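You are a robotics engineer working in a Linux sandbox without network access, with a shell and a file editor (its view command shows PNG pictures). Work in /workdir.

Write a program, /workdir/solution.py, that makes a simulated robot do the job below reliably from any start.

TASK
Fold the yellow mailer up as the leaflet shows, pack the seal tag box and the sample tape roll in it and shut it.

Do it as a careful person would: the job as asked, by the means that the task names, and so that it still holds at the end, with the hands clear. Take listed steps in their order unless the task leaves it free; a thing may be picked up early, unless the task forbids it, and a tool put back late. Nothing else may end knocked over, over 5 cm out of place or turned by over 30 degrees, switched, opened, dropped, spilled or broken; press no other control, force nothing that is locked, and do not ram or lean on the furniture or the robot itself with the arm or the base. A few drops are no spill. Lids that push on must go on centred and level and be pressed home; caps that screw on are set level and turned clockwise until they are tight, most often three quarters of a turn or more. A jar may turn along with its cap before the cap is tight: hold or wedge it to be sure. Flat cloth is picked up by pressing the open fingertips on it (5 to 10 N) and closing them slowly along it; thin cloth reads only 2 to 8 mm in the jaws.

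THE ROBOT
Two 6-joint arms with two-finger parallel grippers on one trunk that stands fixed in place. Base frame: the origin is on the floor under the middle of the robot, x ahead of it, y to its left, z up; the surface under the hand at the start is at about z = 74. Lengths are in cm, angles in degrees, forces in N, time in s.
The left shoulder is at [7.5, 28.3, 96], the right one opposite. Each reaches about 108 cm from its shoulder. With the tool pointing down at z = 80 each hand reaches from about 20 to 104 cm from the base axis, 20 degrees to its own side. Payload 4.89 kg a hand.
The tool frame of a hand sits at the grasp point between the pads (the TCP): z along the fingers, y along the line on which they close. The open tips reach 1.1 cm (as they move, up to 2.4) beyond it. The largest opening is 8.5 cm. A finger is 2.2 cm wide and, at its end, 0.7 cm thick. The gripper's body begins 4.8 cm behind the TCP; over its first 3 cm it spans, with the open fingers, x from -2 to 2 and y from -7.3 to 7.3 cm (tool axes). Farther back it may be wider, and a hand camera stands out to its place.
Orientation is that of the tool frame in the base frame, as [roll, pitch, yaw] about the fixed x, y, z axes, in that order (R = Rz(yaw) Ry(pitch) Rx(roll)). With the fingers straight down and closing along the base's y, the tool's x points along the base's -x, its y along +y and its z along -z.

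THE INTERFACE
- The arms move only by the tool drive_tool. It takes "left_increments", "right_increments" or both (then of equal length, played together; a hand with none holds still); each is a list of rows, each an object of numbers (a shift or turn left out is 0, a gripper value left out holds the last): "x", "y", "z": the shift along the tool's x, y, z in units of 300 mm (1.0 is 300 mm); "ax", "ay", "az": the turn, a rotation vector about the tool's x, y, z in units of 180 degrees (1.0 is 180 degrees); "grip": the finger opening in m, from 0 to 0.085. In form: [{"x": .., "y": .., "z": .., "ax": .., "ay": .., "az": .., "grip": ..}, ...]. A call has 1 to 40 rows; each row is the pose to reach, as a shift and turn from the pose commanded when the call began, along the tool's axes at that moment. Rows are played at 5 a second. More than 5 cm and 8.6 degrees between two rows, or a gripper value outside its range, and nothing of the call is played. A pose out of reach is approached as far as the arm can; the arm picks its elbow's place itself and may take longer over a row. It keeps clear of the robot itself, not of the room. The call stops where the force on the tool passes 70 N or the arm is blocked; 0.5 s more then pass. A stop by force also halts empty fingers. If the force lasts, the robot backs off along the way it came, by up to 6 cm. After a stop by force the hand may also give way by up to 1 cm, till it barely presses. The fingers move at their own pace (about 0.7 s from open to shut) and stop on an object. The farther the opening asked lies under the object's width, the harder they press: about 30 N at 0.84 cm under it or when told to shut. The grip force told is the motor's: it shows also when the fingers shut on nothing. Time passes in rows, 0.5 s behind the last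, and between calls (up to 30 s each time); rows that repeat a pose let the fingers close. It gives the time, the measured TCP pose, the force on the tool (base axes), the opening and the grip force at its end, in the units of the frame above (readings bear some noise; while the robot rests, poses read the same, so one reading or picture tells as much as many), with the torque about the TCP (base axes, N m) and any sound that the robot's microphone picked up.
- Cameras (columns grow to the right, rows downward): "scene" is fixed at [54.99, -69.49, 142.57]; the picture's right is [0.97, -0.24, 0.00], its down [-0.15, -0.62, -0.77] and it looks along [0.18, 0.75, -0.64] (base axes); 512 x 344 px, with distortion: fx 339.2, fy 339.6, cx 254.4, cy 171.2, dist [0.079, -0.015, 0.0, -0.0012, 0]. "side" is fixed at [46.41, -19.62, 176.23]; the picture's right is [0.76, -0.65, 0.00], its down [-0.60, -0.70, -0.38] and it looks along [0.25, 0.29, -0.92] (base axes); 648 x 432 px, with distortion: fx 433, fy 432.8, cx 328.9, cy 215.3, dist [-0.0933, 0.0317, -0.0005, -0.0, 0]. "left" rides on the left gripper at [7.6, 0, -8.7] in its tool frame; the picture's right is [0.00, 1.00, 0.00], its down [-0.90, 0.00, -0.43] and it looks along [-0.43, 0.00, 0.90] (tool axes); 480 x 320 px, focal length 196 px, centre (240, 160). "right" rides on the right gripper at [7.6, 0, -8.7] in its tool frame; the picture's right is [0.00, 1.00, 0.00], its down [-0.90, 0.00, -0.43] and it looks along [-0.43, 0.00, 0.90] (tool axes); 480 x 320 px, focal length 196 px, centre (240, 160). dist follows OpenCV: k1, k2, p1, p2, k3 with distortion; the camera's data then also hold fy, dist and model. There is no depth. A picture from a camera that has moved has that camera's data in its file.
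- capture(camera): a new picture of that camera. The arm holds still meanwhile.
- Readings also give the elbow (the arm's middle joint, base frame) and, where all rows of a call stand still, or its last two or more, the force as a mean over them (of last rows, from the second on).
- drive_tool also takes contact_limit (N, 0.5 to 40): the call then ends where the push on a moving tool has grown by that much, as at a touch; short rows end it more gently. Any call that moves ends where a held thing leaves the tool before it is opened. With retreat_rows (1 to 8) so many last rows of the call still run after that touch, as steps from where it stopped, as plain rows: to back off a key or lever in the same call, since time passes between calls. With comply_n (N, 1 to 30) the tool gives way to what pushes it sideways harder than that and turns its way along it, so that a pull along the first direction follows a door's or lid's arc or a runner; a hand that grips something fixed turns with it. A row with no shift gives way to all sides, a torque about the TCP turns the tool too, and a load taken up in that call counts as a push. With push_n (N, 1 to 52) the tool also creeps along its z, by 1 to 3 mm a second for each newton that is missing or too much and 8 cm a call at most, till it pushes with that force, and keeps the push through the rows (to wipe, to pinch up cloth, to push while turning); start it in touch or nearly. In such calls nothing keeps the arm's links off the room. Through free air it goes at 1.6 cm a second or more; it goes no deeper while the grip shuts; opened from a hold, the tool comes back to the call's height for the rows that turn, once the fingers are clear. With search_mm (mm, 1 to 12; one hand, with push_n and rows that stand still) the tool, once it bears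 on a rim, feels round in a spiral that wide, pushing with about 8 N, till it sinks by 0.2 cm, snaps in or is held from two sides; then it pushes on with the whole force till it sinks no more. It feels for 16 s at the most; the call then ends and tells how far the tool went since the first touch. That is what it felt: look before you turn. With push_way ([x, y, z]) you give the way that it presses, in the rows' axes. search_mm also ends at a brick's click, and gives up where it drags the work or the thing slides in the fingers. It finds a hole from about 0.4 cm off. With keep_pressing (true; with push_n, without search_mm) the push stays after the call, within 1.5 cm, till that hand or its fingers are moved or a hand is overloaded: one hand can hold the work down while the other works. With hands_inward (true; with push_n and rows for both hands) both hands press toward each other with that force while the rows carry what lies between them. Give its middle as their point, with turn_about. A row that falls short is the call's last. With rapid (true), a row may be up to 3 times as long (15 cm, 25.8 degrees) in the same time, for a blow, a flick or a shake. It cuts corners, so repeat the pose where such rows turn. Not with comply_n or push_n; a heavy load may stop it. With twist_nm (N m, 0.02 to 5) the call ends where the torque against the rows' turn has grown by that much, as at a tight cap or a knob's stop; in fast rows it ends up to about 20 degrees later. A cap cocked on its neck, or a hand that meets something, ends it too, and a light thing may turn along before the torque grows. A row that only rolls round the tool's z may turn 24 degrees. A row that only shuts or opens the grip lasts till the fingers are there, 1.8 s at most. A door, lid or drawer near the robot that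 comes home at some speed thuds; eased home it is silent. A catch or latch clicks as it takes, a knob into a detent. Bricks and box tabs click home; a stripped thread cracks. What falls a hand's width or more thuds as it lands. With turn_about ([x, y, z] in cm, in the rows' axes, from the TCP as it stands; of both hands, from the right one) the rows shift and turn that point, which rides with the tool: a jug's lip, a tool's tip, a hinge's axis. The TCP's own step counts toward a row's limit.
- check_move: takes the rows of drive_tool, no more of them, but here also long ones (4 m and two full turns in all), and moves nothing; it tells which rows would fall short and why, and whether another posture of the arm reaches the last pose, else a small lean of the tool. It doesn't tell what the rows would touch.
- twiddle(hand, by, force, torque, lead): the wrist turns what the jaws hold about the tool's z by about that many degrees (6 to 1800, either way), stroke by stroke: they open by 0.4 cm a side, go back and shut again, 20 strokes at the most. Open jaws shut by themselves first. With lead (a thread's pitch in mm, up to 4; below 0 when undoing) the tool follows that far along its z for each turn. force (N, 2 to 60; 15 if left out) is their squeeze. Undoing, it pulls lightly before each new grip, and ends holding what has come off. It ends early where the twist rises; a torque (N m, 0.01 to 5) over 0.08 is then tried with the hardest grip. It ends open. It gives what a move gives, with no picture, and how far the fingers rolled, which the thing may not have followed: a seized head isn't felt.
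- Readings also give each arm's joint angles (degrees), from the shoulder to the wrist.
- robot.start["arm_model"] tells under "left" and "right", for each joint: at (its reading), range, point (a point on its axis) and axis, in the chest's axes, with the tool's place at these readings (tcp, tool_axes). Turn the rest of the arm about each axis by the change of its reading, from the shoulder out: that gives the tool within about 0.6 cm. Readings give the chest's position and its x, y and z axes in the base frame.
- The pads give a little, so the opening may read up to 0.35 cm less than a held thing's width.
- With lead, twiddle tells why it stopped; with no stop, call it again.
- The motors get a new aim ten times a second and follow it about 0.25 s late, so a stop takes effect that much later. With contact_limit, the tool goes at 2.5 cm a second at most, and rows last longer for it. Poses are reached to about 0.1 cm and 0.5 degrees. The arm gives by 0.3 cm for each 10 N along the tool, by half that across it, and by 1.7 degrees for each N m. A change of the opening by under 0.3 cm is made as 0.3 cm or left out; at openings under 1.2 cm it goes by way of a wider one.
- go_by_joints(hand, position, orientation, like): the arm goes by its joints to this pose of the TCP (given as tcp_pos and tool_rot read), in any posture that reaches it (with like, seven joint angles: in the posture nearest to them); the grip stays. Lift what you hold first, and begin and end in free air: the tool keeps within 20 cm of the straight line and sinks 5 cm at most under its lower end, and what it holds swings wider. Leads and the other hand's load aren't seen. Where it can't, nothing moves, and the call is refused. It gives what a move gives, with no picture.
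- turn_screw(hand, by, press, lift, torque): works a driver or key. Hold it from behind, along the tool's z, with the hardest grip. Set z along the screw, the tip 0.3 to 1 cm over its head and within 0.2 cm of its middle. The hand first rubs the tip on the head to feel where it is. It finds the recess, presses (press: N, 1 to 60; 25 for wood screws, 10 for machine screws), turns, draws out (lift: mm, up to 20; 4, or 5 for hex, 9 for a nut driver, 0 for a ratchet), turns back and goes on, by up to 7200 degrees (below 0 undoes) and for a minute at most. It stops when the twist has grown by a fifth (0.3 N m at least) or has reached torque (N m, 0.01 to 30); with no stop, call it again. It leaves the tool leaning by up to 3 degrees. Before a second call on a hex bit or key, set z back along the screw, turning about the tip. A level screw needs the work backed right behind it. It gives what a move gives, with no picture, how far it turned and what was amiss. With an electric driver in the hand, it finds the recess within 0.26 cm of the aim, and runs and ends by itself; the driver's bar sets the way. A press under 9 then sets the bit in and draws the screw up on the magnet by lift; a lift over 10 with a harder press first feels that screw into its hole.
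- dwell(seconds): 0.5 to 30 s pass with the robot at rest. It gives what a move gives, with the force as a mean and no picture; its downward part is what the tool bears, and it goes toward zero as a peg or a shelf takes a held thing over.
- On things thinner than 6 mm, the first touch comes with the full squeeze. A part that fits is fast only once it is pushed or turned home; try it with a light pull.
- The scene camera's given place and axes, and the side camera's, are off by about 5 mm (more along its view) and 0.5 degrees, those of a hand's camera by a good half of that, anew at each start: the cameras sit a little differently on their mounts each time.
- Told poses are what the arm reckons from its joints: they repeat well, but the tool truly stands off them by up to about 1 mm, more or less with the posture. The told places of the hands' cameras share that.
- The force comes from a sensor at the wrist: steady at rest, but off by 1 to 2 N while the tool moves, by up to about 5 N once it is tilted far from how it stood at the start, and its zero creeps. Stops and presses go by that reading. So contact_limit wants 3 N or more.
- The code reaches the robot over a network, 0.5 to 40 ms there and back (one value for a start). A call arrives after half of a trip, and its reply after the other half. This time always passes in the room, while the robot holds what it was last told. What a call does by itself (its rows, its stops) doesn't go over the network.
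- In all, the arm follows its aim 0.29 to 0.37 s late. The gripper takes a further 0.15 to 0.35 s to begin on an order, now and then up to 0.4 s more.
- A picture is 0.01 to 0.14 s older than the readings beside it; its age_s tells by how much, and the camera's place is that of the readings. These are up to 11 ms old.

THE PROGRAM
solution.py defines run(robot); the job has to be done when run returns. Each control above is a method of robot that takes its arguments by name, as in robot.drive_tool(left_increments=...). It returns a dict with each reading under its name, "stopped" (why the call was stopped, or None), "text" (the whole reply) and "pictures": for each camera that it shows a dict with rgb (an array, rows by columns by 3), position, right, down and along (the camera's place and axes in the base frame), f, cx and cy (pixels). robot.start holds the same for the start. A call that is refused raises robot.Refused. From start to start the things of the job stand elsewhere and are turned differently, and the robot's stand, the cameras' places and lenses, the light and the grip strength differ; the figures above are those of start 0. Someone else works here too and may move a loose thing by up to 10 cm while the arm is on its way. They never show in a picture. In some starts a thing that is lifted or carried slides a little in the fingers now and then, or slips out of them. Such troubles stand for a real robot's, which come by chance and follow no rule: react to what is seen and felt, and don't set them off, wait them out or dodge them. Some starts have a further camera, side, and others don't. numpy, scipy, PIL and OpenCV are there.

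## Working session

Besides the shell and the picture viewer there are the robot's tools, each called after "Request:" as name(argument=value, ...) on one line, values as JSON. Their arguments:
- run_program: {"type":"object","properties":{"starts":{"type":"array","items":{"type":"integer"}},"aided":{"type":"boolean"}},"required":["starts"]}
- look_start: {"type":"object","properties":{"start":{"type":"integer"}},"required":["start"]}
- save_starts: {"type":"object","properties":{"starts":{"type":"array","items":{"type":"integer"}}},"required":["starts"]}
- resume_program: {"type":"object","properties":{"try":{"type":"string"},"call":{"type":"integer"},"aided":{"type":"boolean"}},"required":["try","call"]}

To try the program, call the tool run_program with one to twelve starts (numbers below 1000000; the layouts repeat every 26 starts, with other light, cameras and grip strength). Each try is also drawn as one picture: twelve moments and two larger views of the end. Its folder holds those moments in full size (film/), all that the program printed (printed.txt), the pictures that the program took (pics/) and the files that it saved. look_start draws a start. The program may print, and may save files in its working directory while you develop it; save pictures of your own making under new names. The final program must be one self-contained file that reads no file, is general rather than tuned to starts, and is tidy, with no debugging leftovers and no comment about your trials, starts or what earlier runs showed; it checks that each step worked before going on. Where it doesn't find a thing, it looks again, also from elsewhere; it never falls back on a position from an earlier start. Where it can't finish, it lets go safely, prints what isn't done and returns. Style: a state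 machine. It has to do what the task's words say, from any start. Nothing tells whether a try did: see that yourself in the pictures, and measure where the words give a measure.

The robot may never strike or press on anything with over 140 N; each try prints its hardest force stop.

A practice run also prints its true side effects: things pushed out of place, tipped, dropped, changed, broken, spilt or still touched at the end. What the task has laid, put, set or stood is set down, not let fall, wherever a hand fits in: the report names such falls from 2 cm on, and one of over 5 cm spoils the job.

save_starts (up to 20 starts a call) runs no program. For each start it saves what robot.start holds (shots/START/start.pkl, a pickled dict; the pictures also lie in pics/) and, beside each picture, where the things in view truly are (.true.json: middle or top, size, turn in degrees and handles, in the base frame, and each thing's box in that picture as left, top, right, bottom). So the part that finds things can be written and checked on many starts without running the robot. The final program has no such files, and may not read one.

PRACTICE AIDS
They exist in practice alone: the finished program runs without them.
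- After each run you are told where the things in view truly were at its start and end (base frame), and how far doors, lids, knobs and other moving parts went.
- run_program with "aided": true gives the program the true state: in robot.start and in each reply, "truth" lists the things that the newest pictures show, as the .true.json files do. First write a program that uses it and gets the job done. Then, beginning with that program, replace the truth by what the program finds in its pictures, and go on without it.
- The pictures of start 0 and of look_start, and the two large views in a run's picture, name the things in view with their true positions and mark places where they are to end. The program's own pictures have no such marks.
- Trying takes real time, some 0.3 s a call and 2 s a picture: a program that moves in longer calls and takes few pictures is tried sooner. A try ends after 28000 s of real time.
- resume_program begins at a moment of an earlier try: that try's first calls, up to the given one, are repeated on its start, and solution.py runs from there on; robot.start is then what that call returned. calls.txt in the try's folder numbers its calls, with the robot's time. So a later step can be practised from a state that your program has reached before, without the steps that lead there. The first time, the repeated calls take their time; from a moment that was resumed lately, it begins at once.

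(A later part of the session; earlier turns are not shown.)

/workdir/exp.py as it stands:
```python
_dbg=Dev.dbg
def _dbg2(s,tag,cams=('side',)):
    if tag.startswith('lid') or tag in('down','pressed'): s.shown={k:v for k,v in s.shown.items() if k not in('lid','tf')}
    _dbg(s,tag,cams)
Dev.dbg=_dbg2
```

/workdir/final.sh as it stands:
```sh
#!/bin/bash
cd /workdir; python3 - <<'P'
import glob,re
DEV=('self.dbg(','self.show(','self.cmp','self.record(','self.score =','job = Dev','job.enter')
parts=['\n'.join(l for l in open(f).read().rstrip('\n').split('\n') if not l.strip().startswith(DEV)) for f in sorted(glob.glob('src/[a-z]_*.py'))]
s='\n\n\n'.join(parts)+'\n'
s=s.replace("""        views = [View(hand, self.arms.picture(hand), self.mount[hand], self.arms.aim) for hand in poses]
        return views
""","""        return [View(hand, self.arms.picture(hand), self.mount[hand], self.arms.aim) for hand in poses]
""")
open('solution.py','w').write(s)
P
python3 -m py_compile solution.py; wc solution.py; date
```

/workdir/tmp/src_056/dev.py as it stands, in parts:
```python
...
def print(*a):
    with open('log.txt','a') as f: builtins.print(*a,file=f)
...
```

```bash
cd /workdir; for d in runs/063_*; do echo -n "${d:14} "; python3 - $d <<'E'
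import sys,re
L=open(sys.argv[1]+'/log.txt').read().split('\n'); out=[]; last=None; st=''
for l in L:
    if l.startswith('=='): st=l.split()[1]
    if l.startswith('*') and 'seen' in l and st in('pack','tuck','press_home','seat_ends','roll_end'):
        g=lambda k:(re.search(r' %s=(\d+)'%k,l.split(') ',1)[1]) or [0,'-'])[1]
        t='%s/%s'%(g('lwt'),g('rwt'))
        if t!=last: out.append(st[:5]+':'+t)
        last=t
    if st=='seat_ends' and 'pressed' in l: out.append(re.sub(r'\s+','',l[l.index(' L '):]).replace('.',' '))
print(' '.join(out))
E
done
```

```text
215 roll_:-/- roll_:-/94 roll_:94/92 tuck:91/91 L[-0 -0 3 ]R[-0 -0 0 ] L[-0 -0 -0 ]R[-0 -5 20 ] seat_:94/93
216 roll_:-/90 roll_:94/88 tuck:91/88 press:92/88 L[-1 0 2 ]R[-0 1 -1 ] L[-0 1 -0 ]R[2 -4 17 ] seat_:94/90
220 roll_:-/93 roll_:94/91 tuck:92/90 L[-1 -1 3 ]R[-1 0 -1 ] L[-1 0 0 ]R[-2 -4 16 ] seat_:94/91
301 roll_:-/- roll_:-/94 roll_:93/92 tuck:91/91 press:92/91 L[0 1 3 ]R[-0 -0 0 ] L[0 1 -1 ]R[1 -6 24 ] seat_:94/93
303 roll_:-/94 roll_:94/92 tuck:91/91 press:92/91 L[0 -1 3 ]R[0 -0 0 ] L[1 -0 -0 ]R[1 -6 19 ] seat_:94/92
305 roll_:-/- roll_:-/92 roll_:94/91 tuck:91/89 L[-0 -2 3 ]R[-1 -1 -0 ] L[0 -0 0 ]R[-1 -5 21 ] seat_:94/92
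306 roll_:-/- roll_:-/94 roll_:94/92 tuck:92/91 L[-3 -5 19 ]R[0 -0 0 ] L[-0 -0 -0 ]R[1 -5 17 ]
311 roll_:-/- roll_:-/94 roll_:94/92 tuck:91/92 L[-0 0 3 ]R[1 0 0 ] L[1 1 0 ]R[1 -5 23 ] seat_:94/93
```

```bash
cd /workdir; : > exp.py; ./final.sh; awk 'length>120' solution.py | wc -l; python3 -m pyflakes solution.py 2>/dev/null; grep -n -i -e 'dbg' -e 'self.show' -e 'truth' -e 'open(' -e 'lid_again' -e 'swing_lid' solution.py; diff tmp/final_056.py solution.py; cp solution.py tmp/final_064.py; rm -rf tmp/src_064; cp -r src tmp/src_064
```

```text
 1486  8745 73178 solution.py
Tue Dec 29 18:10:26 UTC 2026
0
714c714
<     def let_go(self, hand):
---
>     def let_go(self, hand, way=UP):
717c717
<         self.go(hand, [self.arms.shifted(hand, lift * UP) for lift in (0.7, 1.4, 3.0, 13)], step=3)
---
>         self.go(hand, [self.arms.shifted(hand, lift * way) for lift in (0.7, 1.4, 3.0, 13)], step=3)
1070,1073c1070,1074
<     def swing_lid_down(self):
<         """Guides the squeezed tuck in behind the front wall, lets it go there and bears the lid down."""
<         def guiding(lid, tuck, reach):
<             return self.spanning(on_tuck(lid, tuck, reach), on_lid(lid, 5.8))
---
>     def guide_tuck_in(self):
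>         """Swings the lid down till the squeezed tuck is behind the front wall."""
>         stages = (50, 116, 3.1), (57, 118, 2.9), (63, 118, 2.7), (69, 115, 2.45), (75, 110, 2.2)
>         self.go('right', [self.spanning(on_tuck(*stage), on_lid(stage[0], 5.8)) for stage in stages],
>                 step=0.3, swing=3, hold=2)
1074a1076,1077
>     def bear_lid_down(self):
>         """Lets the tuck go and bears the lid down with one finger."""
1077,1078d1079
<         stages = (50, 114, 3.1), (57, 116, 2.9), (63, 116, 2.7), (69, 113, 2.45), (75, 109, 2.2)
<         self.go('right', [guiding(*stage) for stage in stages], step=0.3, swing=3, hold=2)
1087a1089,1091
>     def leave_corner(self):
>         self.let_go('left', self.box.axes @ vec(-0.6, 0, 0.8))
> 
1112a1117,1119
> LID_DOUBTS = [['lid', 'tuck'], ['lid'], ['tuck']]       # a lid that springs open takes its tuck along
> 
> 
1248c1255
<             return 'press_home' if self.bent('lid') > 66 else 'lid_again'
---
>             return 'press_home' if self.bent('lid') > 66 else 'lid'
1412,1420c1419,1420
<         """Shuts the lid with its tuck inside."""
<         self.doubts = [['lid'], ['tuck']]
<         self.step_aside('right')
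<         self.squeeze_tuck()
<         self.swing_lid_down()
<         return 'press_home'
< 
<     def lid_again(self):
<         """Opens a lid whose tuck has missed the front wall, and shuts it anew."""
---
>         """Shuts the lid with its tuck inside. A lid whose tuck has missed the front wall is opened first."""
>         pinned = self.box
1422,1423c1422,1424
<         self.open_lid()
<         self.doubts = [['lid']]
---
>         if self.bent('lid') > 25:
>             self.doubts = [['lid']]
>             self.open_lid()
1425,1427c1426,1428
<         self.doubts = [['lid'], ['tuck']]
<         if self.bent('lid') > 28:
<             self.let_go('left')
---
>         self.doubts = LID_DOUBTS
>         if self.bent('lid') > 28 or np.linalg.norm(self.box.origin - pinned.origin) > 1.2:
>             self.leave_corner()
1430,1432c1431,1433
<         self.let_go('left')
<         self.step_aside('right')
<         self.swing_lid_down()
---
>         self.guide_tuck_in()
>         self.leave_corner()
>         self.bear_lid_down()
1437c1438
<         self.doubts = [['lid'], ['tuck']]
---
>         self.doubts = LID_DOUBTS
1444c1445
<         self.doubts = [['lid'], ['tuck']]
---
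>         self.doubts = LID_DOUBTS
1465a1467
> # How often a state may be entered; the others thrice.
1467c1469
<           'pack': 12, 'free_item': 6, 'wing': 5, 'recover': 8}      # how often a state may be entered; others thrice
---
>           'pack': 12, 'free_item': 6, 'wing': 5, 'lid': 6, 'press_home': 8, 'recover': 8}
```

Request:
run_program(starts=[416,417,418,419,420,421,422,423,424,425,426,427])

```text
start 416: the program ran to its end; ended at 670 s after 271 calls; force stops 0; side effects: none; picture: runs/064_start416/film.png
truly, at the start (base frame, cm): yellow mailer middle [67.0, 7.3, 74.1], turned -107.0 degrees; seal tag box middle [75.3, 41.8, 74.8], turned -149.0 degrees; yellow mailer inside top [67.4, 7.2, 74.3], turned -107.0 degrees; sample tape roll middle [71.8, -32.8, 74.9], turned -80.0 degrees; yellow mailer right inner wall middle [61.6, -11.0, 74.1], turned to -0.0 degrees (shut 90.0, open 0.0); yellow mailer left inner wall middle [72.5, 25.6, 74.1], turned to -0.0 degrees (shut 90.0, open 0.0); yellow mailer left wall top middle [71.5, 22.5, 74.1], turned to -0.0 degrees (shut 90.0, open 0.0); yellow mailer right wall top middle [62.5, -7.8, 74.1], turned to -0.0 degrees (shut 90.0, open 0.0); yellow mailer left outer wall middle [70.6, 19.2, 74.1], turned to -0.0 degrees (shut 90.0, open 0.0); yellow mailer left front ear middle [62.5, 20.4, 74.1], turned to -0.0 degrees (shut 90.0, open 0.0); yellow mailer right outer wall middle [63.5, -4.6, 74.1], turned to -0.0 degrees (shut 90.0, open 0.0); yellow mailer right back ear middle [71.6, -5.7, 74.1], turned to 0.0 degrees (shut 90.0, open 0.0); yellow mailer left back ear middle [78.0, 15.8, 74.1], turned to 0.0 degrees (shut 90.0, open 0.0); yellow mailer right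 front ear middle [56.1, -1.2, 74.1], turned to -0.0 degrees (shut 90.0, open 0.0); yellow mailer right lid wing middle [79.7, -7.3, 74.1], turned to 0.0 degrees (shut 90.0, open 0.0); yellow mailer left lid wing middle [85.6, 12.7, 74.1], turned to 0.0 degrees (shut 90.0, open 0.0)
truly, at the end (base frame, cm): yellow mailer middle [61.3, 0.6, 74.1], turned -90.0 degrees; seal tag box middle [61.9, 5.4, 75.1], turned 175.0 degrees; yellow mailer inside top [61.7, 0.6, 74.3], turned -90.0 degrees; sample tape roll middle [61.4, -1.4, 75.2], turned -81.0 degrees; yellow mailer right wall top middle [61.3, -8.4, 80.2], turned to 91.4 degrees (shut 90.0, open 0.0); yellow mailer left wall top middle [61.4, 9.6, 80.2], turned to 94.0 degrees (shut 90.0, open 0.0); yellow mailer right outer wall middle [61.3, -8.8, 77.2], turned to 89.5 degrees (shut 90.0, open 0.0); yellow mailer left back ear middle [64.2, 9.6, 77.0], turned to 89.5 degrees (shut 90.0, open 0.0); yellow mailer right back ear middle [64.1, -8.4, 77.0], turned to 89.5 degrees (shut 90.0, open 0.0); yellow mailer left outer wall middle [61.4, 9.9, 77.2], turned to 89.6 degrees (shut 90.0, open 0.0); yellow mailer right lid wing middle [61.4, -7.7, 77.8], turned to 89.0 degrees (shut 90.0, open 0.0); yellow mailer left lid wing middle [61.5, 8.8, 77.8], turned to 89.5 degrees (shut 90.0, open 0.0); yellow mailer right inner wall middle [61.3, -8.1, 77.3], turned to 87.9 degrees (shut 90.0, open 0.0); yellow mailer left inner wall middle [61.4, 9.2, 77.2], turned to 85.3 degrees (shut 90.0, open 0.0); yellow mailer right front ear middle [58.3, -8.4, 77.1], turned to 89.4 degrees (shut 90.0, open 0.0); yellow mailer left front ear middle [58.5, 9.6, 77.1], turned to 89.4 degrees (shut 90.0, open 0.0)
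truly, parts that move: yellow mailer right inner wall turns from 90 (shut) to 0 (open) degrees: -0 at the start, -0 to 109.9 on the way, 87.9 at the end; yellow mailer left inner wall turns from 90 (shut) to 0 (open) degrees: -0 at the start, -0 to 109.6 on the way, 85.3 at the end; yellow mailer left wall top turns from 90 (shut) to 0 (open) degrees: -0 at the start, -0.2 to 98.1 on the way, 94 at the end; yellow mailer right wall top turns from 90 (shut) to 0 (open) degrees: -0 at the start, -0 to 97.7 on the way, 91.4 at the end; yellow mailer left outer wall turns from 90 (shut) to 0 (open) degrees: -0 at the start, -0 to 90.4 on the way, 89.6 at the end; yellow mailer left front ear turns from 90 (shut) to 0 (open) degrees: -0 at the start, -0 to 155 on the way, 89.4 at the end; yellow mailer right outer wall turns from 90 (shut) to 0 (open) degrees: -0 at the start, -0 to 90.4 on the way, 89.5 at the end; yellow mailer right back ear turns from 90 (shut) to 0 (open) degrees: 0 at the start, -60.7 to 148.4 on the way, 89.5 at the end
The mailer is folded, packed and shut.

start 417: the program ran to its end; ended at 702 s after 272 calls; force stops 0; side effects: none; picture: runs/064_start417/film.png
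truly, at the start (base frame, cm): yellow mailer middle [68.1, 4.6, 74.1], turned -41.0 degrees; seal tag box middle [61.6, 48.3, 74.8], turned 116.0 degrees; yellow mailer inside top [68.3, 4.9, 74.3], turned -41.0 degrees; sample tape roll middle [65.3, -21.6, 74.9], turned 56.0 degrees; yellow mailer left inner wall middle [53.7, 17.1, 74.1], turned to -0.0 degrees (shut 90.0, open 0.0); yellow mailer left back ear middle [64.9, 18.0, 74.1], turned to 0.0 degrees (shut 90.0, open 0.0); yellow mailer left wall top middle [56.2, 14.9, 74.1], turned to -0.0 degrees (shut 90.0, open 0.0); yellow mailer left lid wing middle [70.9, 23.7, 74.1], turned to 0.0 degrees (shut 90.0, open 0.0); yellow mailer left outer wall middle [58.7, 12.7, 74.1], turned to -0.0 degrees (shut 90.0, open 0.0); yellow mailer front wall middle [62.7, -1.6, 74.1], turned to 0.0 degrees (shut 90.0, open 0.0); yellow mailer right front ear middle [71.3, -8.9, 74.1], turned to -0.0 degrees (shut 90.0, open 0.0); yellow mailer left front ear middle [54.3, 5.9, 74.1], turned to -0.0 degrees (shut 90.0, open 0.0); yellow mailer back wall middle [73.5, 10.8, 74.1], turned to -0.0 degrees (shut 90.0, open 0.0); yellow mailer lid middle [78.7, 16.8, 74.1], turned to -0.0 degrees (shut 90.0, open 0.0); yellow mailer tuck flap middle [83.8, 22.6, 74.1], turned to -0.0 degrees (shut 90.0, open 0.0); yellow mailer right outer wall middle [77.4, -3.6, 74.1], turned to -0.0 degrees (shut 90.0, open 0.0)
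truly, at the end (base frame, cm): yellow mailer middle [61.4, 0.7, 74.2], turned -89.0 degrees; seal tag box middle [61.7, 5.7, 75.2], turned 177.0 degrees; yellow mailer inside top [61.8, 0.7, 74.3], turned -89.0 degrees; sample tape roll middle [61.8, -1.2, 75.2], turned 57.0 degrees; yellow mailer left wall top middle [61.3, 9.7, 80.2], turned to 94.8 degrees (shut 90.0, open 0.0); yellow mailer right wall top middle [61.5, -8.3, 80.2], turned to 92.7 degrees (shut 90.0, open 0.0); yellow mailer left outer wall middle [61.3, 10.1, 77.2], turned to 89.6 degrees (shut 90.0, open 0.0); yellow mailer left back ear middle [64.1, 9.8, 77.0], turned to 89.5 degrees (shut 90.0, open 0.0); yellow mailer right back ear middle [64.3, -8.3, 77.0], turned to 89.5 degrees (shut 90.0, open 0.0); yellow mailer right outer wall middle [61.5, -8.6, 77.2], turned to 89.6 degrees (shut 90.0, open 0.0); yellow mailer left lid wing middle [61.4, 8.9, 77.8], turned to 90.4 degrees (shut 90.0, open 0.0); yellow mailer right lid wing middle [61.6, -7.5, 77.8], turned to 89.3 degrees (shut 90.0, open 0.0); yellow mailer left inner wall middle [61.3, 9.4, 77.2], turned to 84.5 degrees (shut 90.0, open 0.0); yellow mailer right inner wall middle [61.5, -7.9, 77.3], turned to 86.6 degrees (shut 90.0, open 0.0); yellow mailer left front ear middle [58.4, 9.7, 77.1], turned to 89.4 degrees (shut 90.0, open 0.0); yellow mailer right front ear middle [58.5, -8.3, 77.1], turned to 89.4 degrees (shut 90.0, open 0.0)
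truly, parts that move: yellow mailer left inner wall turns from 90 (shut) to 0 (open) degrees: -0 at the start, -0 to 109.7 on the way, 84.5 at the end; yellow mailer left back ear turns from 90 (shut) to 0 (open) degrees: 0 at the start, -59.3 to 149.1 on the way, 89.5 at the end; yellow mailer left wall top turns from 90 (shut) to 0 (open) degrees: -0 at the start, -0.3 to 98.1 on the way, 94.8 at the end; yellow mailer left lid wing turns from 90 (shut) to 0 (open) degrees: 0 at the start, 0 to 165.1 on the way, 90.4 at the end; yellow mailer left outer wall turns from 90 (shut) to 0 (open) degrees: -0 at the start, -0 to 90.4 on the way, 89.6 at the end; yellow mailer front wall turns from 90 (shut) to 0 (open) degrees: 0 at the start, 0 to 100.5 on the way, 89.2 at the end; yellow mailer right front ear turns from 90 (shut) to 0 (open) degrees: -0 at the start, -0 to 153.4 on the way, 89.4 at the end; yellow mailer left front ear turns from 90 (shut) to 0 (open) degrees: -0 at the start, -0 to 155.6 on the way, 89.4 at the end
The mailer is folded, packed and shut.

start 418: the program ran to its end; ended at 689 s after 279 calls; force stops 0; side effects: none; picture: runs/064_start418/film.png
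truly, at the start (base frame, cm): yellow mailer middle [76.5, -6.3, 74.1], turned -15.0 degrees; seal tag box middle [66.7, 21.6, 74.8], turned 174.0 degrees; yellow mailer inside top [76.6, -5.9, 74.3], turned -15.0 degrees; sample tape roll middle [76.9, -40.6, 74.9], turned -96.0 degrees; yellow mailer left front ear middle [63.5, -11.1, 74.1], turned to -0.0 degrees (shut 90.0, open 0.0); yellow mailer front wall middle [74.3, -14.2, 74.1], turned to 0.0 degrees (shut 90.0, open 0.0); yellow mailer left lid wing middle [70.7, 12.1, 74.1], turned to 0.0 degrees (shut 90.0, open 0.0); yellow mailer right front ear middle [85.2, -17.0, 74.1], turned to -0.0 degrees (shut 90.0, open 0.0); yellow mailer left outer wall middle [64.5, -3.0, 74.1], turned to -0.0 degrees (shut 90.0, open 0.0); yellow mailer left back ear middle [67.8, 4.5, 74.1], turned to 0.0 degrees (shut 90.0, open 0.0); yellow mailer left wall top middle [61.3, -2.1, 74.1], turned to -0.0 degrees (shut 90.0, open 0.0); yellow mailer left inner wall middle [58.1, -1.2, 74.1], turned to -0.0 degrees (shut 90.0, open 0.0); yellow mailer tuck flap middle [82.8, 16.8, 74.1], turned to -0.0 degrees (shut 90.0, open 0.0); yellow mailer lid middle [80.8, 9.4, 74.1], turned to -0.0 degrees (shut 90.0, open 0.0); yellow mailer right outer wall middle [88.4, -9.6, 74.1], turned to -0.0 degrees (shut 90.0, open 0.0); yellow mailer back wall middle [78.7, 1.6, 74.1], turned to -0.0 degrees (shut 90.0, open 0.0)
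truly, at the end (base frame, cm): yellow mailer middle [66.4, 1.2, 74.1], turned -90.0 degrees; seal tag box middle [66.7, 6.3, 75.1], turned 177.0 degrees; yellow mailer inside top [66.8, 1.2, 74.3], turned -90.0 degrees; sample tape roll middle [66.7, -0.5, 75.2], turned -97.0 degrees; yellow mailer left wall top middle [66.4, 10.2, 80.2], turned to 94.7 degrees (shut 90.0, open 0.0); yellow mailer right wall top middle [66.4, -7.9, 80.2], turned to 91.0 degrees (shut 90.0, open 0.0); yellow mailer left back ear middle [69.2, 10.2, 77.0], turned to 89.5 degrees (shut 90.0, open 0.0); yellow mailer left outer wall middle [66.4, 10.5, 77.2], turned to 89.6 degrees (shut 90.0, open 0.0); yellow mailer left lid wing middle [66.5, 9.4, 78.0], turned to 89.3 degrees (shut 90.0, open 0.0); yellow mailer right outer wall middle [66.4, -8.2, 77.2], turned to 89.5 degrees (shut 90.0, open 0.0); yellow mailer right back ear middle [69.2, -7.8, 77.0], turned to 89.5 degrees (shut 90.0, open 0.0); yellow mailer left inner wall middle [66.4, 9.8, 77.2], turned to 84.6 degrees (shut 90.0, open 0.0); yellow mailer right lid wing middle [66.4, -7.1, 77.9], turned to 89.1 degrees (shut 90.0, open 0.0); yellow mailer right inner wall middle [66.4, -7.5, 77.3], turned to 88.3 degrees (shut 90.0, open 0.0); yellow mailer left front ear middle [63.5, 10.2, 77.1], turned to 89.4 degrees (shut 90.0, open 0.0); yellow mailer right front ear middle [63.4, -7.8, 77.1], turned to 89.4 degrees (shut 90.0, open 0.0)
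truly, parts that move: yellow mailer left front ear turns from 90 (shut) to 0 (open) degrees: -0 at the start, -0 to 156.1 on the way, 89.4 at the end; yellow mailer front wall turns from 90 (shut) to 0 (open) degrees: 0 at the start, 0 to 100.8 on the way, 89.2 at the end; yellow mailer left lid wing turns from 90 (shut) to 0 (open) degrees: 0 at the start, 0 to 163 on the way, 89.3 at the end; yellow mailer right front ear turns from 90 (shut) to 0 (open) degrees: -0 at the start, -0 to 154.2 on the way, 89.4 at the end; yellow mailer left outer wall turns from 90 (shut) to 0 (open) degrees: -0 at the start, -0 to 90.4 on the way, 89.6 at the end; yellow mailer left back ear turns from 90 (shut) to 0 (open) degrees: 0 at the start, -56.8 to 148.4 on the way, 89.5 at the end; yellow mailer left wall top turns from 90 (shut) to 0 (open) degrees: -0 at the start, -0.3 to 98.6 on the way, 94.7 at the end; yellow mailer left inner wall turns from 90 (shut) to 0 (open) degrees: -0 at the start, -0 to 110 on the way, 84.6 at the end
The mailer is folded, packed and shut.

start 419: the program ran to its end; ended at 687 s after 272 calls; force stops 0; side effects: none; picture: runs/064_start419/film.png
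truly, at the start (base frame, cm): yellow mailer middle [73.3, -8.9, 74.1], turned -78.0 degrees; seal tag box middle [73.0, 28.2, 74.8], turned -47.0 degrees; yellow mailer inside top [73.7, -8.9, 74.3], turned -78.0 degrees; sample tape roll middle [68.5, -37.7, 74.9], turned -151.0 degrees; yellow mailer right front ear middle [67.6, -21.6, 74.1], turned to -0.0 degrees (shut 90.0, open 0.0); yellow mailer right inner wall middle [77.1, -27.6, 74.1], turned to -0.0 degrees (shut 90.0, open 0.0); yellow mailer right wall top middle [76.4, -24.4, 74.1], turned to -0.0 degrees (shut 90.0, open 0.0); yellow mailer right outer wall middle [75.8, -21.1, 74.1], turned to -0.0 degrees (shut 90.0, open 0.0); yellow mailer left front ear middle [63.1, 0.5, 74.1], turned to -0.0 degrees (shut 90.0, open 0.0); yellow mailer left inner wall middle [69.4, 9.8, 74.1], turned to -0.0 degrees (shut 90.0, open 0.0); yellow mailer left wall top middle [70.1, 6.5, 74.1], turned to -0.0 degrees (shut 90.0, open 0.0); yellow mailer left outer wall middle [70.8, 3.2, 74.1], turned to -0.0 degrees (shut 90.0, open 0.0); yellow mailer front wall middle [65.3, -10.6, 74.1], turned to 0.0 degrees (shut 90.0, open 0.0); yellow mailer right back ear middle [83.4, -18.3, 74.1], turned to 0.0 degrees (shut 90.0, open 0.0); yellow mailer left back ear middle [78.9, 3.7, 74.1], turned to 0.0 degrees (shut 90.0, open 0.0); yellow mailer back wall middle [81.3, -7.3, 74.1], turned to -0.0 degrees (shut 90.0, open 0.0)
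truly, at the end (base frame, cm): yellow mailer middle [66.6, 0.6, 74.1], turned -91.0 degrees; seal tag box middle [67.1, 5.5, 75.1], turned -5.0 degrees; yellow mailer inside top [67.0, 0.6, 74.3], turned -91.0 degrees; sample tape roll middle [67.0, -1.3, 75.2], turned -151.0 degrees; yellow mailer right wall top middle [66.5, -8.4, 80.2], turned to 91.2 degrees (shut 90.0, open 0.0); yellow mailer left wall top middle [66.7, 9.6, 80.2], turned to 94.1 degrees (shut 90.0, open 0.0); yellow mailer right back ear middle [69.3, -8.4, 77.0], turned to 89.5 degrees (shut 90.0, open 0.0); yellow mailer right outer wall middle [66.5, -8.7, 77.2], turned to 89.5 degrees (shut 90.0, open 0.0); yellow mailer left outer wall middle [66.7, 10.0, 77.2], turned to 89.6 degrees (shut 90.0, open 0.0); yellow mailer left back ear middle [69.5, 9.6, 77.0], turned to 89.5 degrees (shut 90.0, open 0.0); yellow mailer left lid wing middle [66.8, 8.8, 77.8], turned to 89.5 degrees (shut 90.0, open 0.0); yellow mailer right lid wing middle [66.6, -7.5, 77.8], turned to 91.8 degrees (shut 90.0, open 0.0); yellow mailer right inner wall middle [66.5, -8.0, 77.3], turned to 88.1 degrees (shut 90.0, open 0.0); yellow mailer left inner wall middle [66.7, 9.3, 77.2], turned to 85.2 degrees (shut 90.0, open 0.0); yellow mailer left front ear middle [63.8, 9.7, 77.1], turned to 89.4 degrees (shut 90.0, open 0.0); yellow mailer right front ear middle [63.6, -8.4, 77.1], turned to 89.4 degrees (shut 90.0, open 0.0)
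truly, parts that move: yellow mailer right front ear turns from 90 (shut) to 0 (open) degrees: -0 at the start, -0 to 152.8 on the way, 89.4 at the end; yellow mailer right inner wall turns from 90 (shut) to 0 (open) degrees: -0 at the start, -0 to 110.9 on the way, 88.1 at the end; yellow mailer right wall top turns from 90 (shut) to 0 (open) degrees: -0 at the start, -0 to 92.4 on the way, 91.2 at the end; yellow mailer right outer wall turns from 90 (shut) to 0 (open) degrees: -0 at the start, -0 to 90.4 on the way, 89.5 at the end; yellow mailer left front ear turns from 90 (shut) to 0 (open) degrees: -0 at the start, -0 to 157.9 on the way, 89.4 at the end; yellow mailer left inner wall turns from 90 (shut) to 0 (open) degrees: -0 at the start, -0 to 110.3 on the way, 85.2 at the end; yellow mailer left wall top turns from 90 (shut) to 0 (open) degrees: -0 at the start, -0.2 to 98.3 on the way, 94.1 at the end; yellow mailer left outer wall turns from 90 (shut) to 0 (open) degrees: -0 at the start, -0 to 90.4 on the way, 89.6 at the end
The mailer is folded, packed and shut.

start 420: the program ran to its end; ended at 724 s after 287 calls; force stops 0; side effects: none; picture: runs/064_start420/film.png
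truly, at the start (base frame, cm): yellow mailer middle [83.9, -5.9, 74.1], turned 145.0 degrees; seal tag box middle [82.4, 17.3, 74.8], turned -120.0 degrees; yellow mailer inside top [83.7, -6.2, 74.3], turned 145.0 degrees; sample tape roll middle [81.6, -37.2, 74.9], turned -123.0 degrees; yellow mailer right inner wall middle [68.3, 5.2, 74.1], turned to -0.0 degrees (shut 90.0, open 0.0); yellow mailer tuck flap middle [70.1, -25.4, 74.1], turned to -0.0 degrees (shut 90.0, open 0.0); yellow mailer right wall top middle [71.0, 3.3, 74.1], turned to -0.0 degrees (shut 90.0, open 0.0); yellow mailer right outer wall middle [73.8, 1.3, 74.1], turned to -0.0 degrees (shut 90.0, open 0.0); yellow mailer right front ear middle [79.4, 7.2, 74.1], turned to -0.0 degrees (shut 90.0, open 0.0); yellow mailer lid middle [74.5, -19.1, 74.1], turned to -0.0 degrees (shut 90.0, open 0.0); yellow mailer right lid wing middle [66.0, -13.1, 74.1], turned to 0.0 degrees (shut 90.0, open 0.0); yellow mailer left lid wing middle [83.0, -25.1, 74.1], turned to 0.0 degrees (shut 90.0, open 0.0); yellow mailer right back ear middle [70.1, -5.9, 74.1], turned to 0.0 degrees (shut 90.0, open 0.0); yellow mailer back wall middle [79.2, -12.6, 74.1], turned to -0.0 degrees (shut 90.0, open 0.0); yellow mailer left back ear middle [88.4, -18.9, 74.1], turned to 0.0 degrees (shut 90.0, open 0.0); yellow mailer front wall middle [88.6, 0.8, 74.1], turned to 0.0 degrees (shut 90.0, open 0.0)
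truly, at the end (base frame, cm): yellow mailer middle [72.0, 0.9, 74.1], turned -89.0 degrees; seal tag box middle [72.3, 5.9, 75.1], turned 176.0 degrees; yellow mailer inside top [72.4, 0.9, 74.3], turned -89.0 degrees; sample tape roll middle [72.2, -1.0, 75.2], turned -123.0 degrees; yellow mailer right wall top middle [72.2, -8.1, 80.2], turned to 91.0 degrees (shut 90.0, open 0.0); yellow mailer left wall top middle [71.9, 10.0, 80.2], turned to 93.8 degrees (shut 90.0, open 0.0); yellow mailer left outer wall middle [71.9, 10.3, 77.2], turned to 89.6 degrees (shut 90.0, open 0.0); yellow mailer right outer wall middle [72.2, -8.4, 77.2], turned to 89.5 degrees (shut 90.0, open 0.0); yellow mailer left back ear middle [74.8, 10.0, 77.0], turned to 89.5 degrees (shut 90.0, open 0.0); yellow mailer right back ear middle [75.0, -8.0, 77.0], turned to 89.5 degrees (shut 90.0, open 0.0); yellow mailer left lid wing middle [72.1, 9.2, 77.8], turned to 89.0 degrees (shut 90.0, open 0.0); yellow mailer right lid wing middle [72.3, -7.3, 77.8], turned to 89.0 degrees (shut 90.0, open 0.0); yellow mailer right inner wall middle [72.1, -7.7, 77.3], turned to 88.3 degrees (shut 90.0, open 0.0); yellow mailer left inner wall middle [71.9, 9.6, 77.2], turned to 85.5 degrees (shut 90.0, open 0.0); yellow mailer right front ear middle [69.2, -8.1, 77.1], turned to 89.4 degrees (shut 90.0, open 0.0); yellow mailer left front ear middle [69.0, 9.9, 77.1], turned to 89.4 degrees (shut 90.0, open 0.0)
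truly, parts that move: yellow mailer right inner wall turns from 90 (shut) to 0 (open) degrees: -0 at the start, -0 to 109.8 on the way, 88.3 at the end; yellow mailer tuck flap turns from 90 (shut) to 0 (open) degrees: -0 at the start, -0 to 110.7 on the way, 88.1 at the end; yellow mailer right wall top turns from 90 (shut) to 0 (open) degrees: -0 at the start, -0 to 97.8 on the way, 91 at the end; yellow mailer right outer wall turns from 90 (shut) to 0 (open) degrees: -0 at the start, -0 to 90.4 on the way, 89.5 at the end; yellow mailer right front ear turns from 90 (shut) to 0 (open) degrees: -0 at the start, -0 to 153.7 on the way, 89.4 at the end; yellow mailer lid turns from 90 (shut) to 0 (open) degrees: -0 at the start, -8.7 to 91.5 on the way, 91.5 at the end; yellow mailer right lid wing turns from 90 (shut) to 0 (open) degrees: 0 at the start, -0.1 to 159.4 on the way, 89 at the end; yellow mailer left lid wing turns from 90 (shut) to 0 (open) degrees: 0 at the start, 0 to 159.8 on the way, 89 at the end
The mailer is folded, packed and shut.

start 421: the program ran to its end; ended at 687 s after 281 calls; force stops 0; side effects: none; picture: runs/064_start421/film.png
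truly, at the start (base frame, cm): yellow mailer middle [77.2, -4.6, 74.1], turned -75.0 degrees; seal tag box middle [77.6, 25.3, 74.8], turned 12.0 degrees; yellow mailer inside top [77.6, -4.5, 74.3], turned -75.0 degrees; sample tape roll middle [71.8, -25.3, 74.9], turned 113.0 degrees; yellow mailer left inner wall middle [72.1, 13.8, 74.1], turned to -0.0 degrees (shut 90.0, open 0.0); yellow mailer left wall top middle [73.0, 10.7, 74.1], turned to -0.0 degrees (shut 90.0, open 0.0); yellow mailer left outer wall middle [73.9, 7.4, 74.1], turned to -0.0 degrees (shut 90.0, open 0.0); yellow mailer right front ear middle [72.4, -17.5, 74.1], turned to -0.0 degrees (shut 90.0, open 0.0); yellow mailer left back ear middle [82.0, 8.4, 74.1], turned to 0.0 degrees (shut 90.0, open 0.0); yellow mailer left front ear middle [66.4, 4.2, 74.1], turned to -0.0 degrees (shut 90.0, open 0.0); yellow mailer left lid wing middle [90.1, 9.8, 74.1], turned to 0.0 degrees (shut 90.0, open 0.0); yellow mailer right inner wall middle [82.2, -23.0, 74.1], turned to -0.0 degrees (shut 90.0, open 0.0); yellow mailer front wall middle [69.3, -6.7, 74.1], turned to 0.0 degrees (shut 90.0, open 0.0); yellow mailer right wall top middle [81.3, -19.8, 74.1], turned to -0.0 degrees (shut 90.0, open 0.0); yellow mailer right outer wall middle [80.5, -16.5, 74.1], turned to -0.0 degrees (shut 90.0, open 0.0)
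truly, at the end (base frame, cm): yellow mailer middle [66.5, 0.4, 74.1], turned -92.0 degrees; seal tag box middle [66.9, 5.4, 75.1], turned -6.0 degrees; yellow mailer inside top [66.9, 0.4, 74.3], turned -92.0 degrees; sample tape roll middle [66.7, -1.6, 75.2], turned 111.0 degrees; yellow mailer left wall top middle [66.8, 9.5, 80.2], turned to 94.4 degrees (shut 90.0, open 0.0); yellow mailer right wall top middle [66.3, -8.6, 80.2], turned to 91.8 degrees (shut 90.0, open 0.0); yellow mailer left outer wall middle [66.8, 9.8, 77.2], turned to 89.6 degrees (shut 90.0, open 0.0); yellow mailer left back ear middle [69.6, 9.4, 77.0], turned to 89.5 degrees (shut 90.0, open 0.0); yellow mailer left lid wing middle [66.9, 8.7, 77.8], turned to 89.0 degrees (shut 90.0, open 0.0); yellow mailer right outer wall middle [66.3, -8.9, 77.2], turned to 89.5 degrees (shut 90.0, open 0.0); yellow mailer right back ear middle [69.1, -8.6, 77.0], turned to 89.5 degrees (shut 90.0, open 0.0); yellow mailer left inner wall middle [66.8, 9.1, 77.2], turned to 84.9 degrees (shut 90.0, open 0.0); yellow mailer right lid wing middle [66.4, -7.7, 77.8], turned to 90.4 degrees (shut 90.0, open 0.0); yellow mailer right inner wall middle [66.3, -8.2, 77.3], turned to 87.5 degrees (shut 90.0, open 0.0); yellow mailer left front ear middle [63.8, 9.5, 77.1], turned to 89.4 degrees (shut 90.0, open 0.0); yellow mailer right front ear middle [63.4, -8.5, 77.1], turned to 89.4 degrees (shut 90.0, open 0.0)
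truly, parts that move: yellow mailer left inner wall turns from 90 (shut) to 0 (open) degrees: -0 at the start, -0 to 109.9 on the way, 84.9 at the end; yellow mailer left wall top turns from 90 (shut) to 0 (open) degrees: -0 at the start, -0.2 to 98.1 on the way, 94.4 at the end; yellow mailer left outer wall turns from 90 (shut) to 0 (open) degrees: -0 at the start, -0 to 90.4 on the way, 89.6 at the end; yellow mailer right front ear turns from 90 (shut) to 0 (open) degrees: -0 at the start, -0 to 152.1 on the way, 89.4 at the end; yellow mailer left back ear turns from 90 (shut) to 0 (open) degrees: 0 at the start, -57.3 to 151.1 on the way, 89.5 at the end; yellow mailer left front ear turns from 90 (shut) to 0 (open) degrees: -0 at the start, -0 to 153.6 on the way, 89.4 at the end; yellow mailer left lid wing turns from 90 (shut) to 0 (open) degrees: 0 at the start, 0 to 159.5 on the way, 89 at the end; yellow mailer right inner wall turns from 90 (shut) to 0 (open) degrees: -0 at the start, -0 to 110.9 on the way, 87.5 at the end
The mailer is folded, packed and shut.

start 422: the program ran to its end; ended at 696 s after 283 calls; force stops 0; side effects: none; picture: runs/064_start422/film.png
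truly, at the start (base frame, cm): yellow mailer middle [74.1, 2.0, 74.1], turned -45.0 degrees; seal tag box middle [69.9, 32.3, 74.8], turned -127.0 degrees; yellow mailer inside top [74.4, 2.3, 74.3], turned -45.0 degrees; sample tape roll middle [70.5, -27.2, 74.9], turned 21.0 degrees; yellow mailer left back ear middle [71.7, 15.6, 74.1], turned to 0.0 degrees (shut 90.0, open 0.0); yellow mailer left lid wing middle [78.1, 20.9, 74.1], turned to 0.0 degrees (shut 90.0, open 0.0); yellow mailer left inner wall middle [60.5, 15.3, 74.1], turned to -0.0 degrees (shut 90.0, open 0.0); yellow mailer left wall top middle [62.8, 13.0, 74.1], turned to -0.0 degrees (shut 90.0, open 0.0); yellow mailer left outer wall middle [65.3, 10.7, 74.1], turned to -0.0 degrees (shut 90.0, open 0.0); yellow mailer right front ear middle [76.5, -11.7, 74.1], turned to -0.0 degrees (shut 90.0, open 0.0); yellow mailer lid middle [85.5, 13.6, 74.1], turned to -0.0 degrees (shut 90.0, open 0.0); yellow mailer back wall middle [79.9, 7.8, 74.1], turned to -0.0 degrees (shut 90.0, open 0.0); yellow mailer left front ear middle [60.4, 4.1, 74.1], turned to -0.0 degrees (shut 90.0, open 0.0); yellow mailer tuck flap middle [90.9, 19.0, 74.1], turned to -0.0 degrees (shut 90.0, open 0.0); yellow mailer front wall middle [68.4, -3.9, 74.1], turned to 0.0 degrees (shut 90.0, open 0.0); yellow mailer right inner wall middle [87.7, -11.4, 74.1], turned to -0.0 degrees (shut 90.0, open 0.0)
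truly, at the end (base frame, cm): yellow mailer middle [66.8, 0.5, 74.1], turned -89.0 degrees; seal tag box middle [67.2, 5.7, 75.1], turned 177.0 degrees; yellow mailer inside top [67.2, 0.5, 74.3], turned -89.0 degrees; sample tape roll middle [67.2, -1.1, 75.2], turned 22.0 degrees; yellow mailer right wall top middle [66.9, -8.5, 80.2], turned to 92.9 degrees (shut 90.0, open 0.0); yellow mailer left wall top middle [66.7, 9.5, 80.2], turned to 92.3 degrees (shut 90.0, open 0.0); yellow mailer right back ear middle [69.7, -8.5, 77.0], turned to 89.5 degrees (shut 90.0, open 0.0); yellow mailer right outer wall middle [66.9, -8.8, 77.2], turned to 89.6 degrees (shut 90.0, open 0.0); yellow mailer left back ear middle [69.6, 9.6, 77.0], turned to 89.5 degrees (shut 90.0, open 0.0); yellow mailer left outer wall middle [66.7, 9.9, 77.2], turned to 89.6 degrees (shut 90.0, open 0.0); yellow mailer right lid wing middle [67.0, -7.7, 77.8], turned to 89.1 degrees (shut 90.0, open 0.0); yellow mailer right inner wall middle [66.9, -8.1, 77.2], turned to 86.4 degrees (shut 90.0, open 0.0); yellow mailer left lid wing middle [66.9, 8.8, 77.8], turned to 89.1 degrees (shut 90.0, open 0.0); yellow mailer left inner wall middle [66.7, 9.2, 77.3], turned to 87.0 degrees (shut 90.0, open 0.0); yellow mailer right front ear middle [64.0, -8.5, 77.1], turned to 89.4 degrees (shut 90.0, open 0.0); yellow mailer left front ear middle [63.8, 9.5, 77.1], turned to 89.4 degrees (shut 90.0, open 0.0)
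truly, parts that move: yellow mailer left back ear turns from 90 (shut) to 0 (open) degrees: 0 at the start, -55.3 to 145.3 on the way, 89.5 at the end; yellow mailer left lid wing turns from 90 (shut) to 0 (open) degrees: 0 at the start, 0 to 162.7 on the way, 89.1 at the end; yellow mailer left inner wall turns from 90 (shut) to 0 (open) degrees: -0 at the start, -0 to 109.6 on the way, 87 at the end; yellow mailer left wall top turns from 90 (shut) to 0 (open) degrees: -0 at the start, -0.2 to 98.2 on the way, 92.3 at the end; yellow mailer left outer wall turns from 90 (shut) to 0 (open) degrees: -0 at the start, -0 to 90.4 on the way, 89.6 at the end; yellow mailer right front ear turns from 90 (shut) to 0 (open) degrees: -0 at the start, -0 to 154.1 on the way, 89.4 at the end; yellow mailer lid turns from 90 (shut) to 0 (open) degrees: -0 at the start, -8.6 to 91.5 on the way, 91.4 at the end; yellow mailer back wall turns from 90 (shut) to 0 (open) degrees: -0 at the start, -0 to 155.9 on the way, 91.2 at the end
The mailer is folded, packed and shut.

start 423: the program ran to its end; ended at 692 s after 274 calls; force stops 0; side effects: none; picture: runs/064_start423/film.png
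truly, at the start (base frame, cm): yellow mailer middle [76.7, -15.1, 74.1], turned 22.0 degrees; seal tag box middle [71.9, 43.0, 74.8], turned 92.0 degrees; yellow mailer inside top [76.6, -14.7, 74.3], turned 22.0 degrees; sample tape roll middle [64.9, -37.1, 74.9], turned -153.0 degrees; yellow mailer left front ear middle [69.4, -26.8, 74.1], turned to -0.0 degrees (shut 90.0, open 0.0); yellow mailer tuck flap middle [67.6, 7.0, 74.1], turned to -0.0 degrees (shut 90.0, open 0.0); yellow mailer left wall top middle [62.1, -21.1, 74.1], turned to -0.0 degrees (shut 90.0, open 0.0); yellow mailer left outer wall middle [65.2, -19.8, 74.1], turned to -0.0 degrees (shut 90.0, open 0.0); yellow mailer left inner wall middle [59.1, -22.4, 74.1], turned to -0.0 degrees (shut 90.0, open 0.0); yellow mailer front wall middle [79.8, -22.7, 74.1], turned to 0.0 degrees (shut 90.0, open 0.0); yellow mailer left back ear middle [63.3, -11.9, 74.1], turned to 0.0 degrees (shut 90.0, open 0.0); yellow mailer lid middle [70.5, -0.1, 74.1], turned to -0.0 degrees (shut 90.0, open 0.0); yellow mailer left lid wing middle [60.9, -4.0, 74.1], turned to 0.0 degrees (shut 90.0, open 0.0); yellow mailer back wall middle [73.6, -7.5, 74.1], turned to -0.0 degrees (shut 90.0, open 0.0); yellow mailer right lid wing middle [80.2, 3.9, 74.1], turned to 0.0 degrees (shut 90.0, open 0.0); yellow mailer right front ear middle [90.2, -18.3, 74.1], turned to -0.0 degrees (shut 90.0, open 0.0)
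truly, at the end (base frame, cm): yellow mailer middle [66.4, 0.6, 74.1], turned -90.0 degrees; seal tag box middle [66.7, 5.8, 75.1], turned 176.0 degrees; yellow mailer inside top [66.8, 0.6, 74.3], turned -90.0 degrees; sample tape roll middle [66.7, -1.3, 75.2], turned -153.0 degrees; yellow mailer left wall top middle [66.4, 9.6, 80.2], turned to 94.1 degrees (shut 90.0, open 0.0); yellow mailer right wall top middle [66.4, -8.4, 80.2], turned to 91.6 degrees (shut 90.0, open 0.0); yellow mailer left outer wall middle [66.4, 10.0, 77.2], turned to 89.6 degrees (shut 90.0, open 0.0); yellow mailer left back ear middle [69.2, 9.6, 77.0], turned to 89.5 degrees (shut 90.0, open 0.0); yellow mailer left lid wing middle [66.5, 8.8, 78.0], turned to 90.2 degrees (shut 90.0, open 0.0); yellow mailer right back ear middle [69.2, -8.4, 77.0], turned to 89.5 degrees (shut 90.0, open 0.0); yellow mailer right outer wall middle [66.4, -8.7, 77.2], turned to 89.5 degrees (shut 90.0, open 0.0); yellow mailer right lid wing middle [66.5, -7.6, 77.9], turned to 89.1 degrees (shut 90.0, open 0.0); yellow mailer left inner wall middle [66.4, 9.3, 77.2], turned to 85.3 degrees (shut 90.0, open 0.0); yellow mailer right inner wall middle [66.4, -8.0, 77.3], turned to 87.7 degrees (shut 90.0, open 0.0); yellow mailer left front ear middle [63.5, 9.6, 77.1], turned to 89.4 degrees (shut 90.0, open 0.0); yellow mailer right front ear middle [63.5, -8.4, 77.1], turned to 89.4 degrees (shut 90.0, open 0.0)
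truly, parts that move: yellow mailer left front ear turns from 90 (shut) to 0 (open) degrees: -0 at the start, -0 to 156.1 on the way, 89.4 at the end; yellow mailer tuck flap turns from 90 (shut) to 0 (open) degrees: -0 at the start, -0 to 117.4 on the way, 90 at the end; yellow mailer left wall top turns from 90 (shut) to 0 (open) degrees: -0 at the start, -0.2 to 98.2 on the way, 94.1 at the end; yellow mailer left outer wall turns from 90 (shut) to 0 (open) degrees: -0 at the start, -0 to 90.4 on the way, 89.6 at the end; yellow mailer left inner wall turns from 90 (shut) to 0 (open) degrees: -0 at the start, -0 to 109.9 on the way, 85.3 at the end; yellow mailer front wall turns from 90 (shut) to 0 (open) degrees: 0 at the start, 0 to 100.6 on the way, 89.2 at the end; yellow mailer left back ear turns from 90 (shut) to 0 (open) degrees: 0 at the start, -60.1 to 149.5 on the way, 89.5 at the end; yellow mailer lid turns from 90 (shut) to 0 (open) degrees: -0 at the start, -9.4 to 89.6 on the way, 89.6 at the end
The mailer is folded, packed and shut.

start 424: the program ran to its end; ended at 692 s after 267 calls; force stops 0; side effects: none; picture: runs/064_start424/film.png
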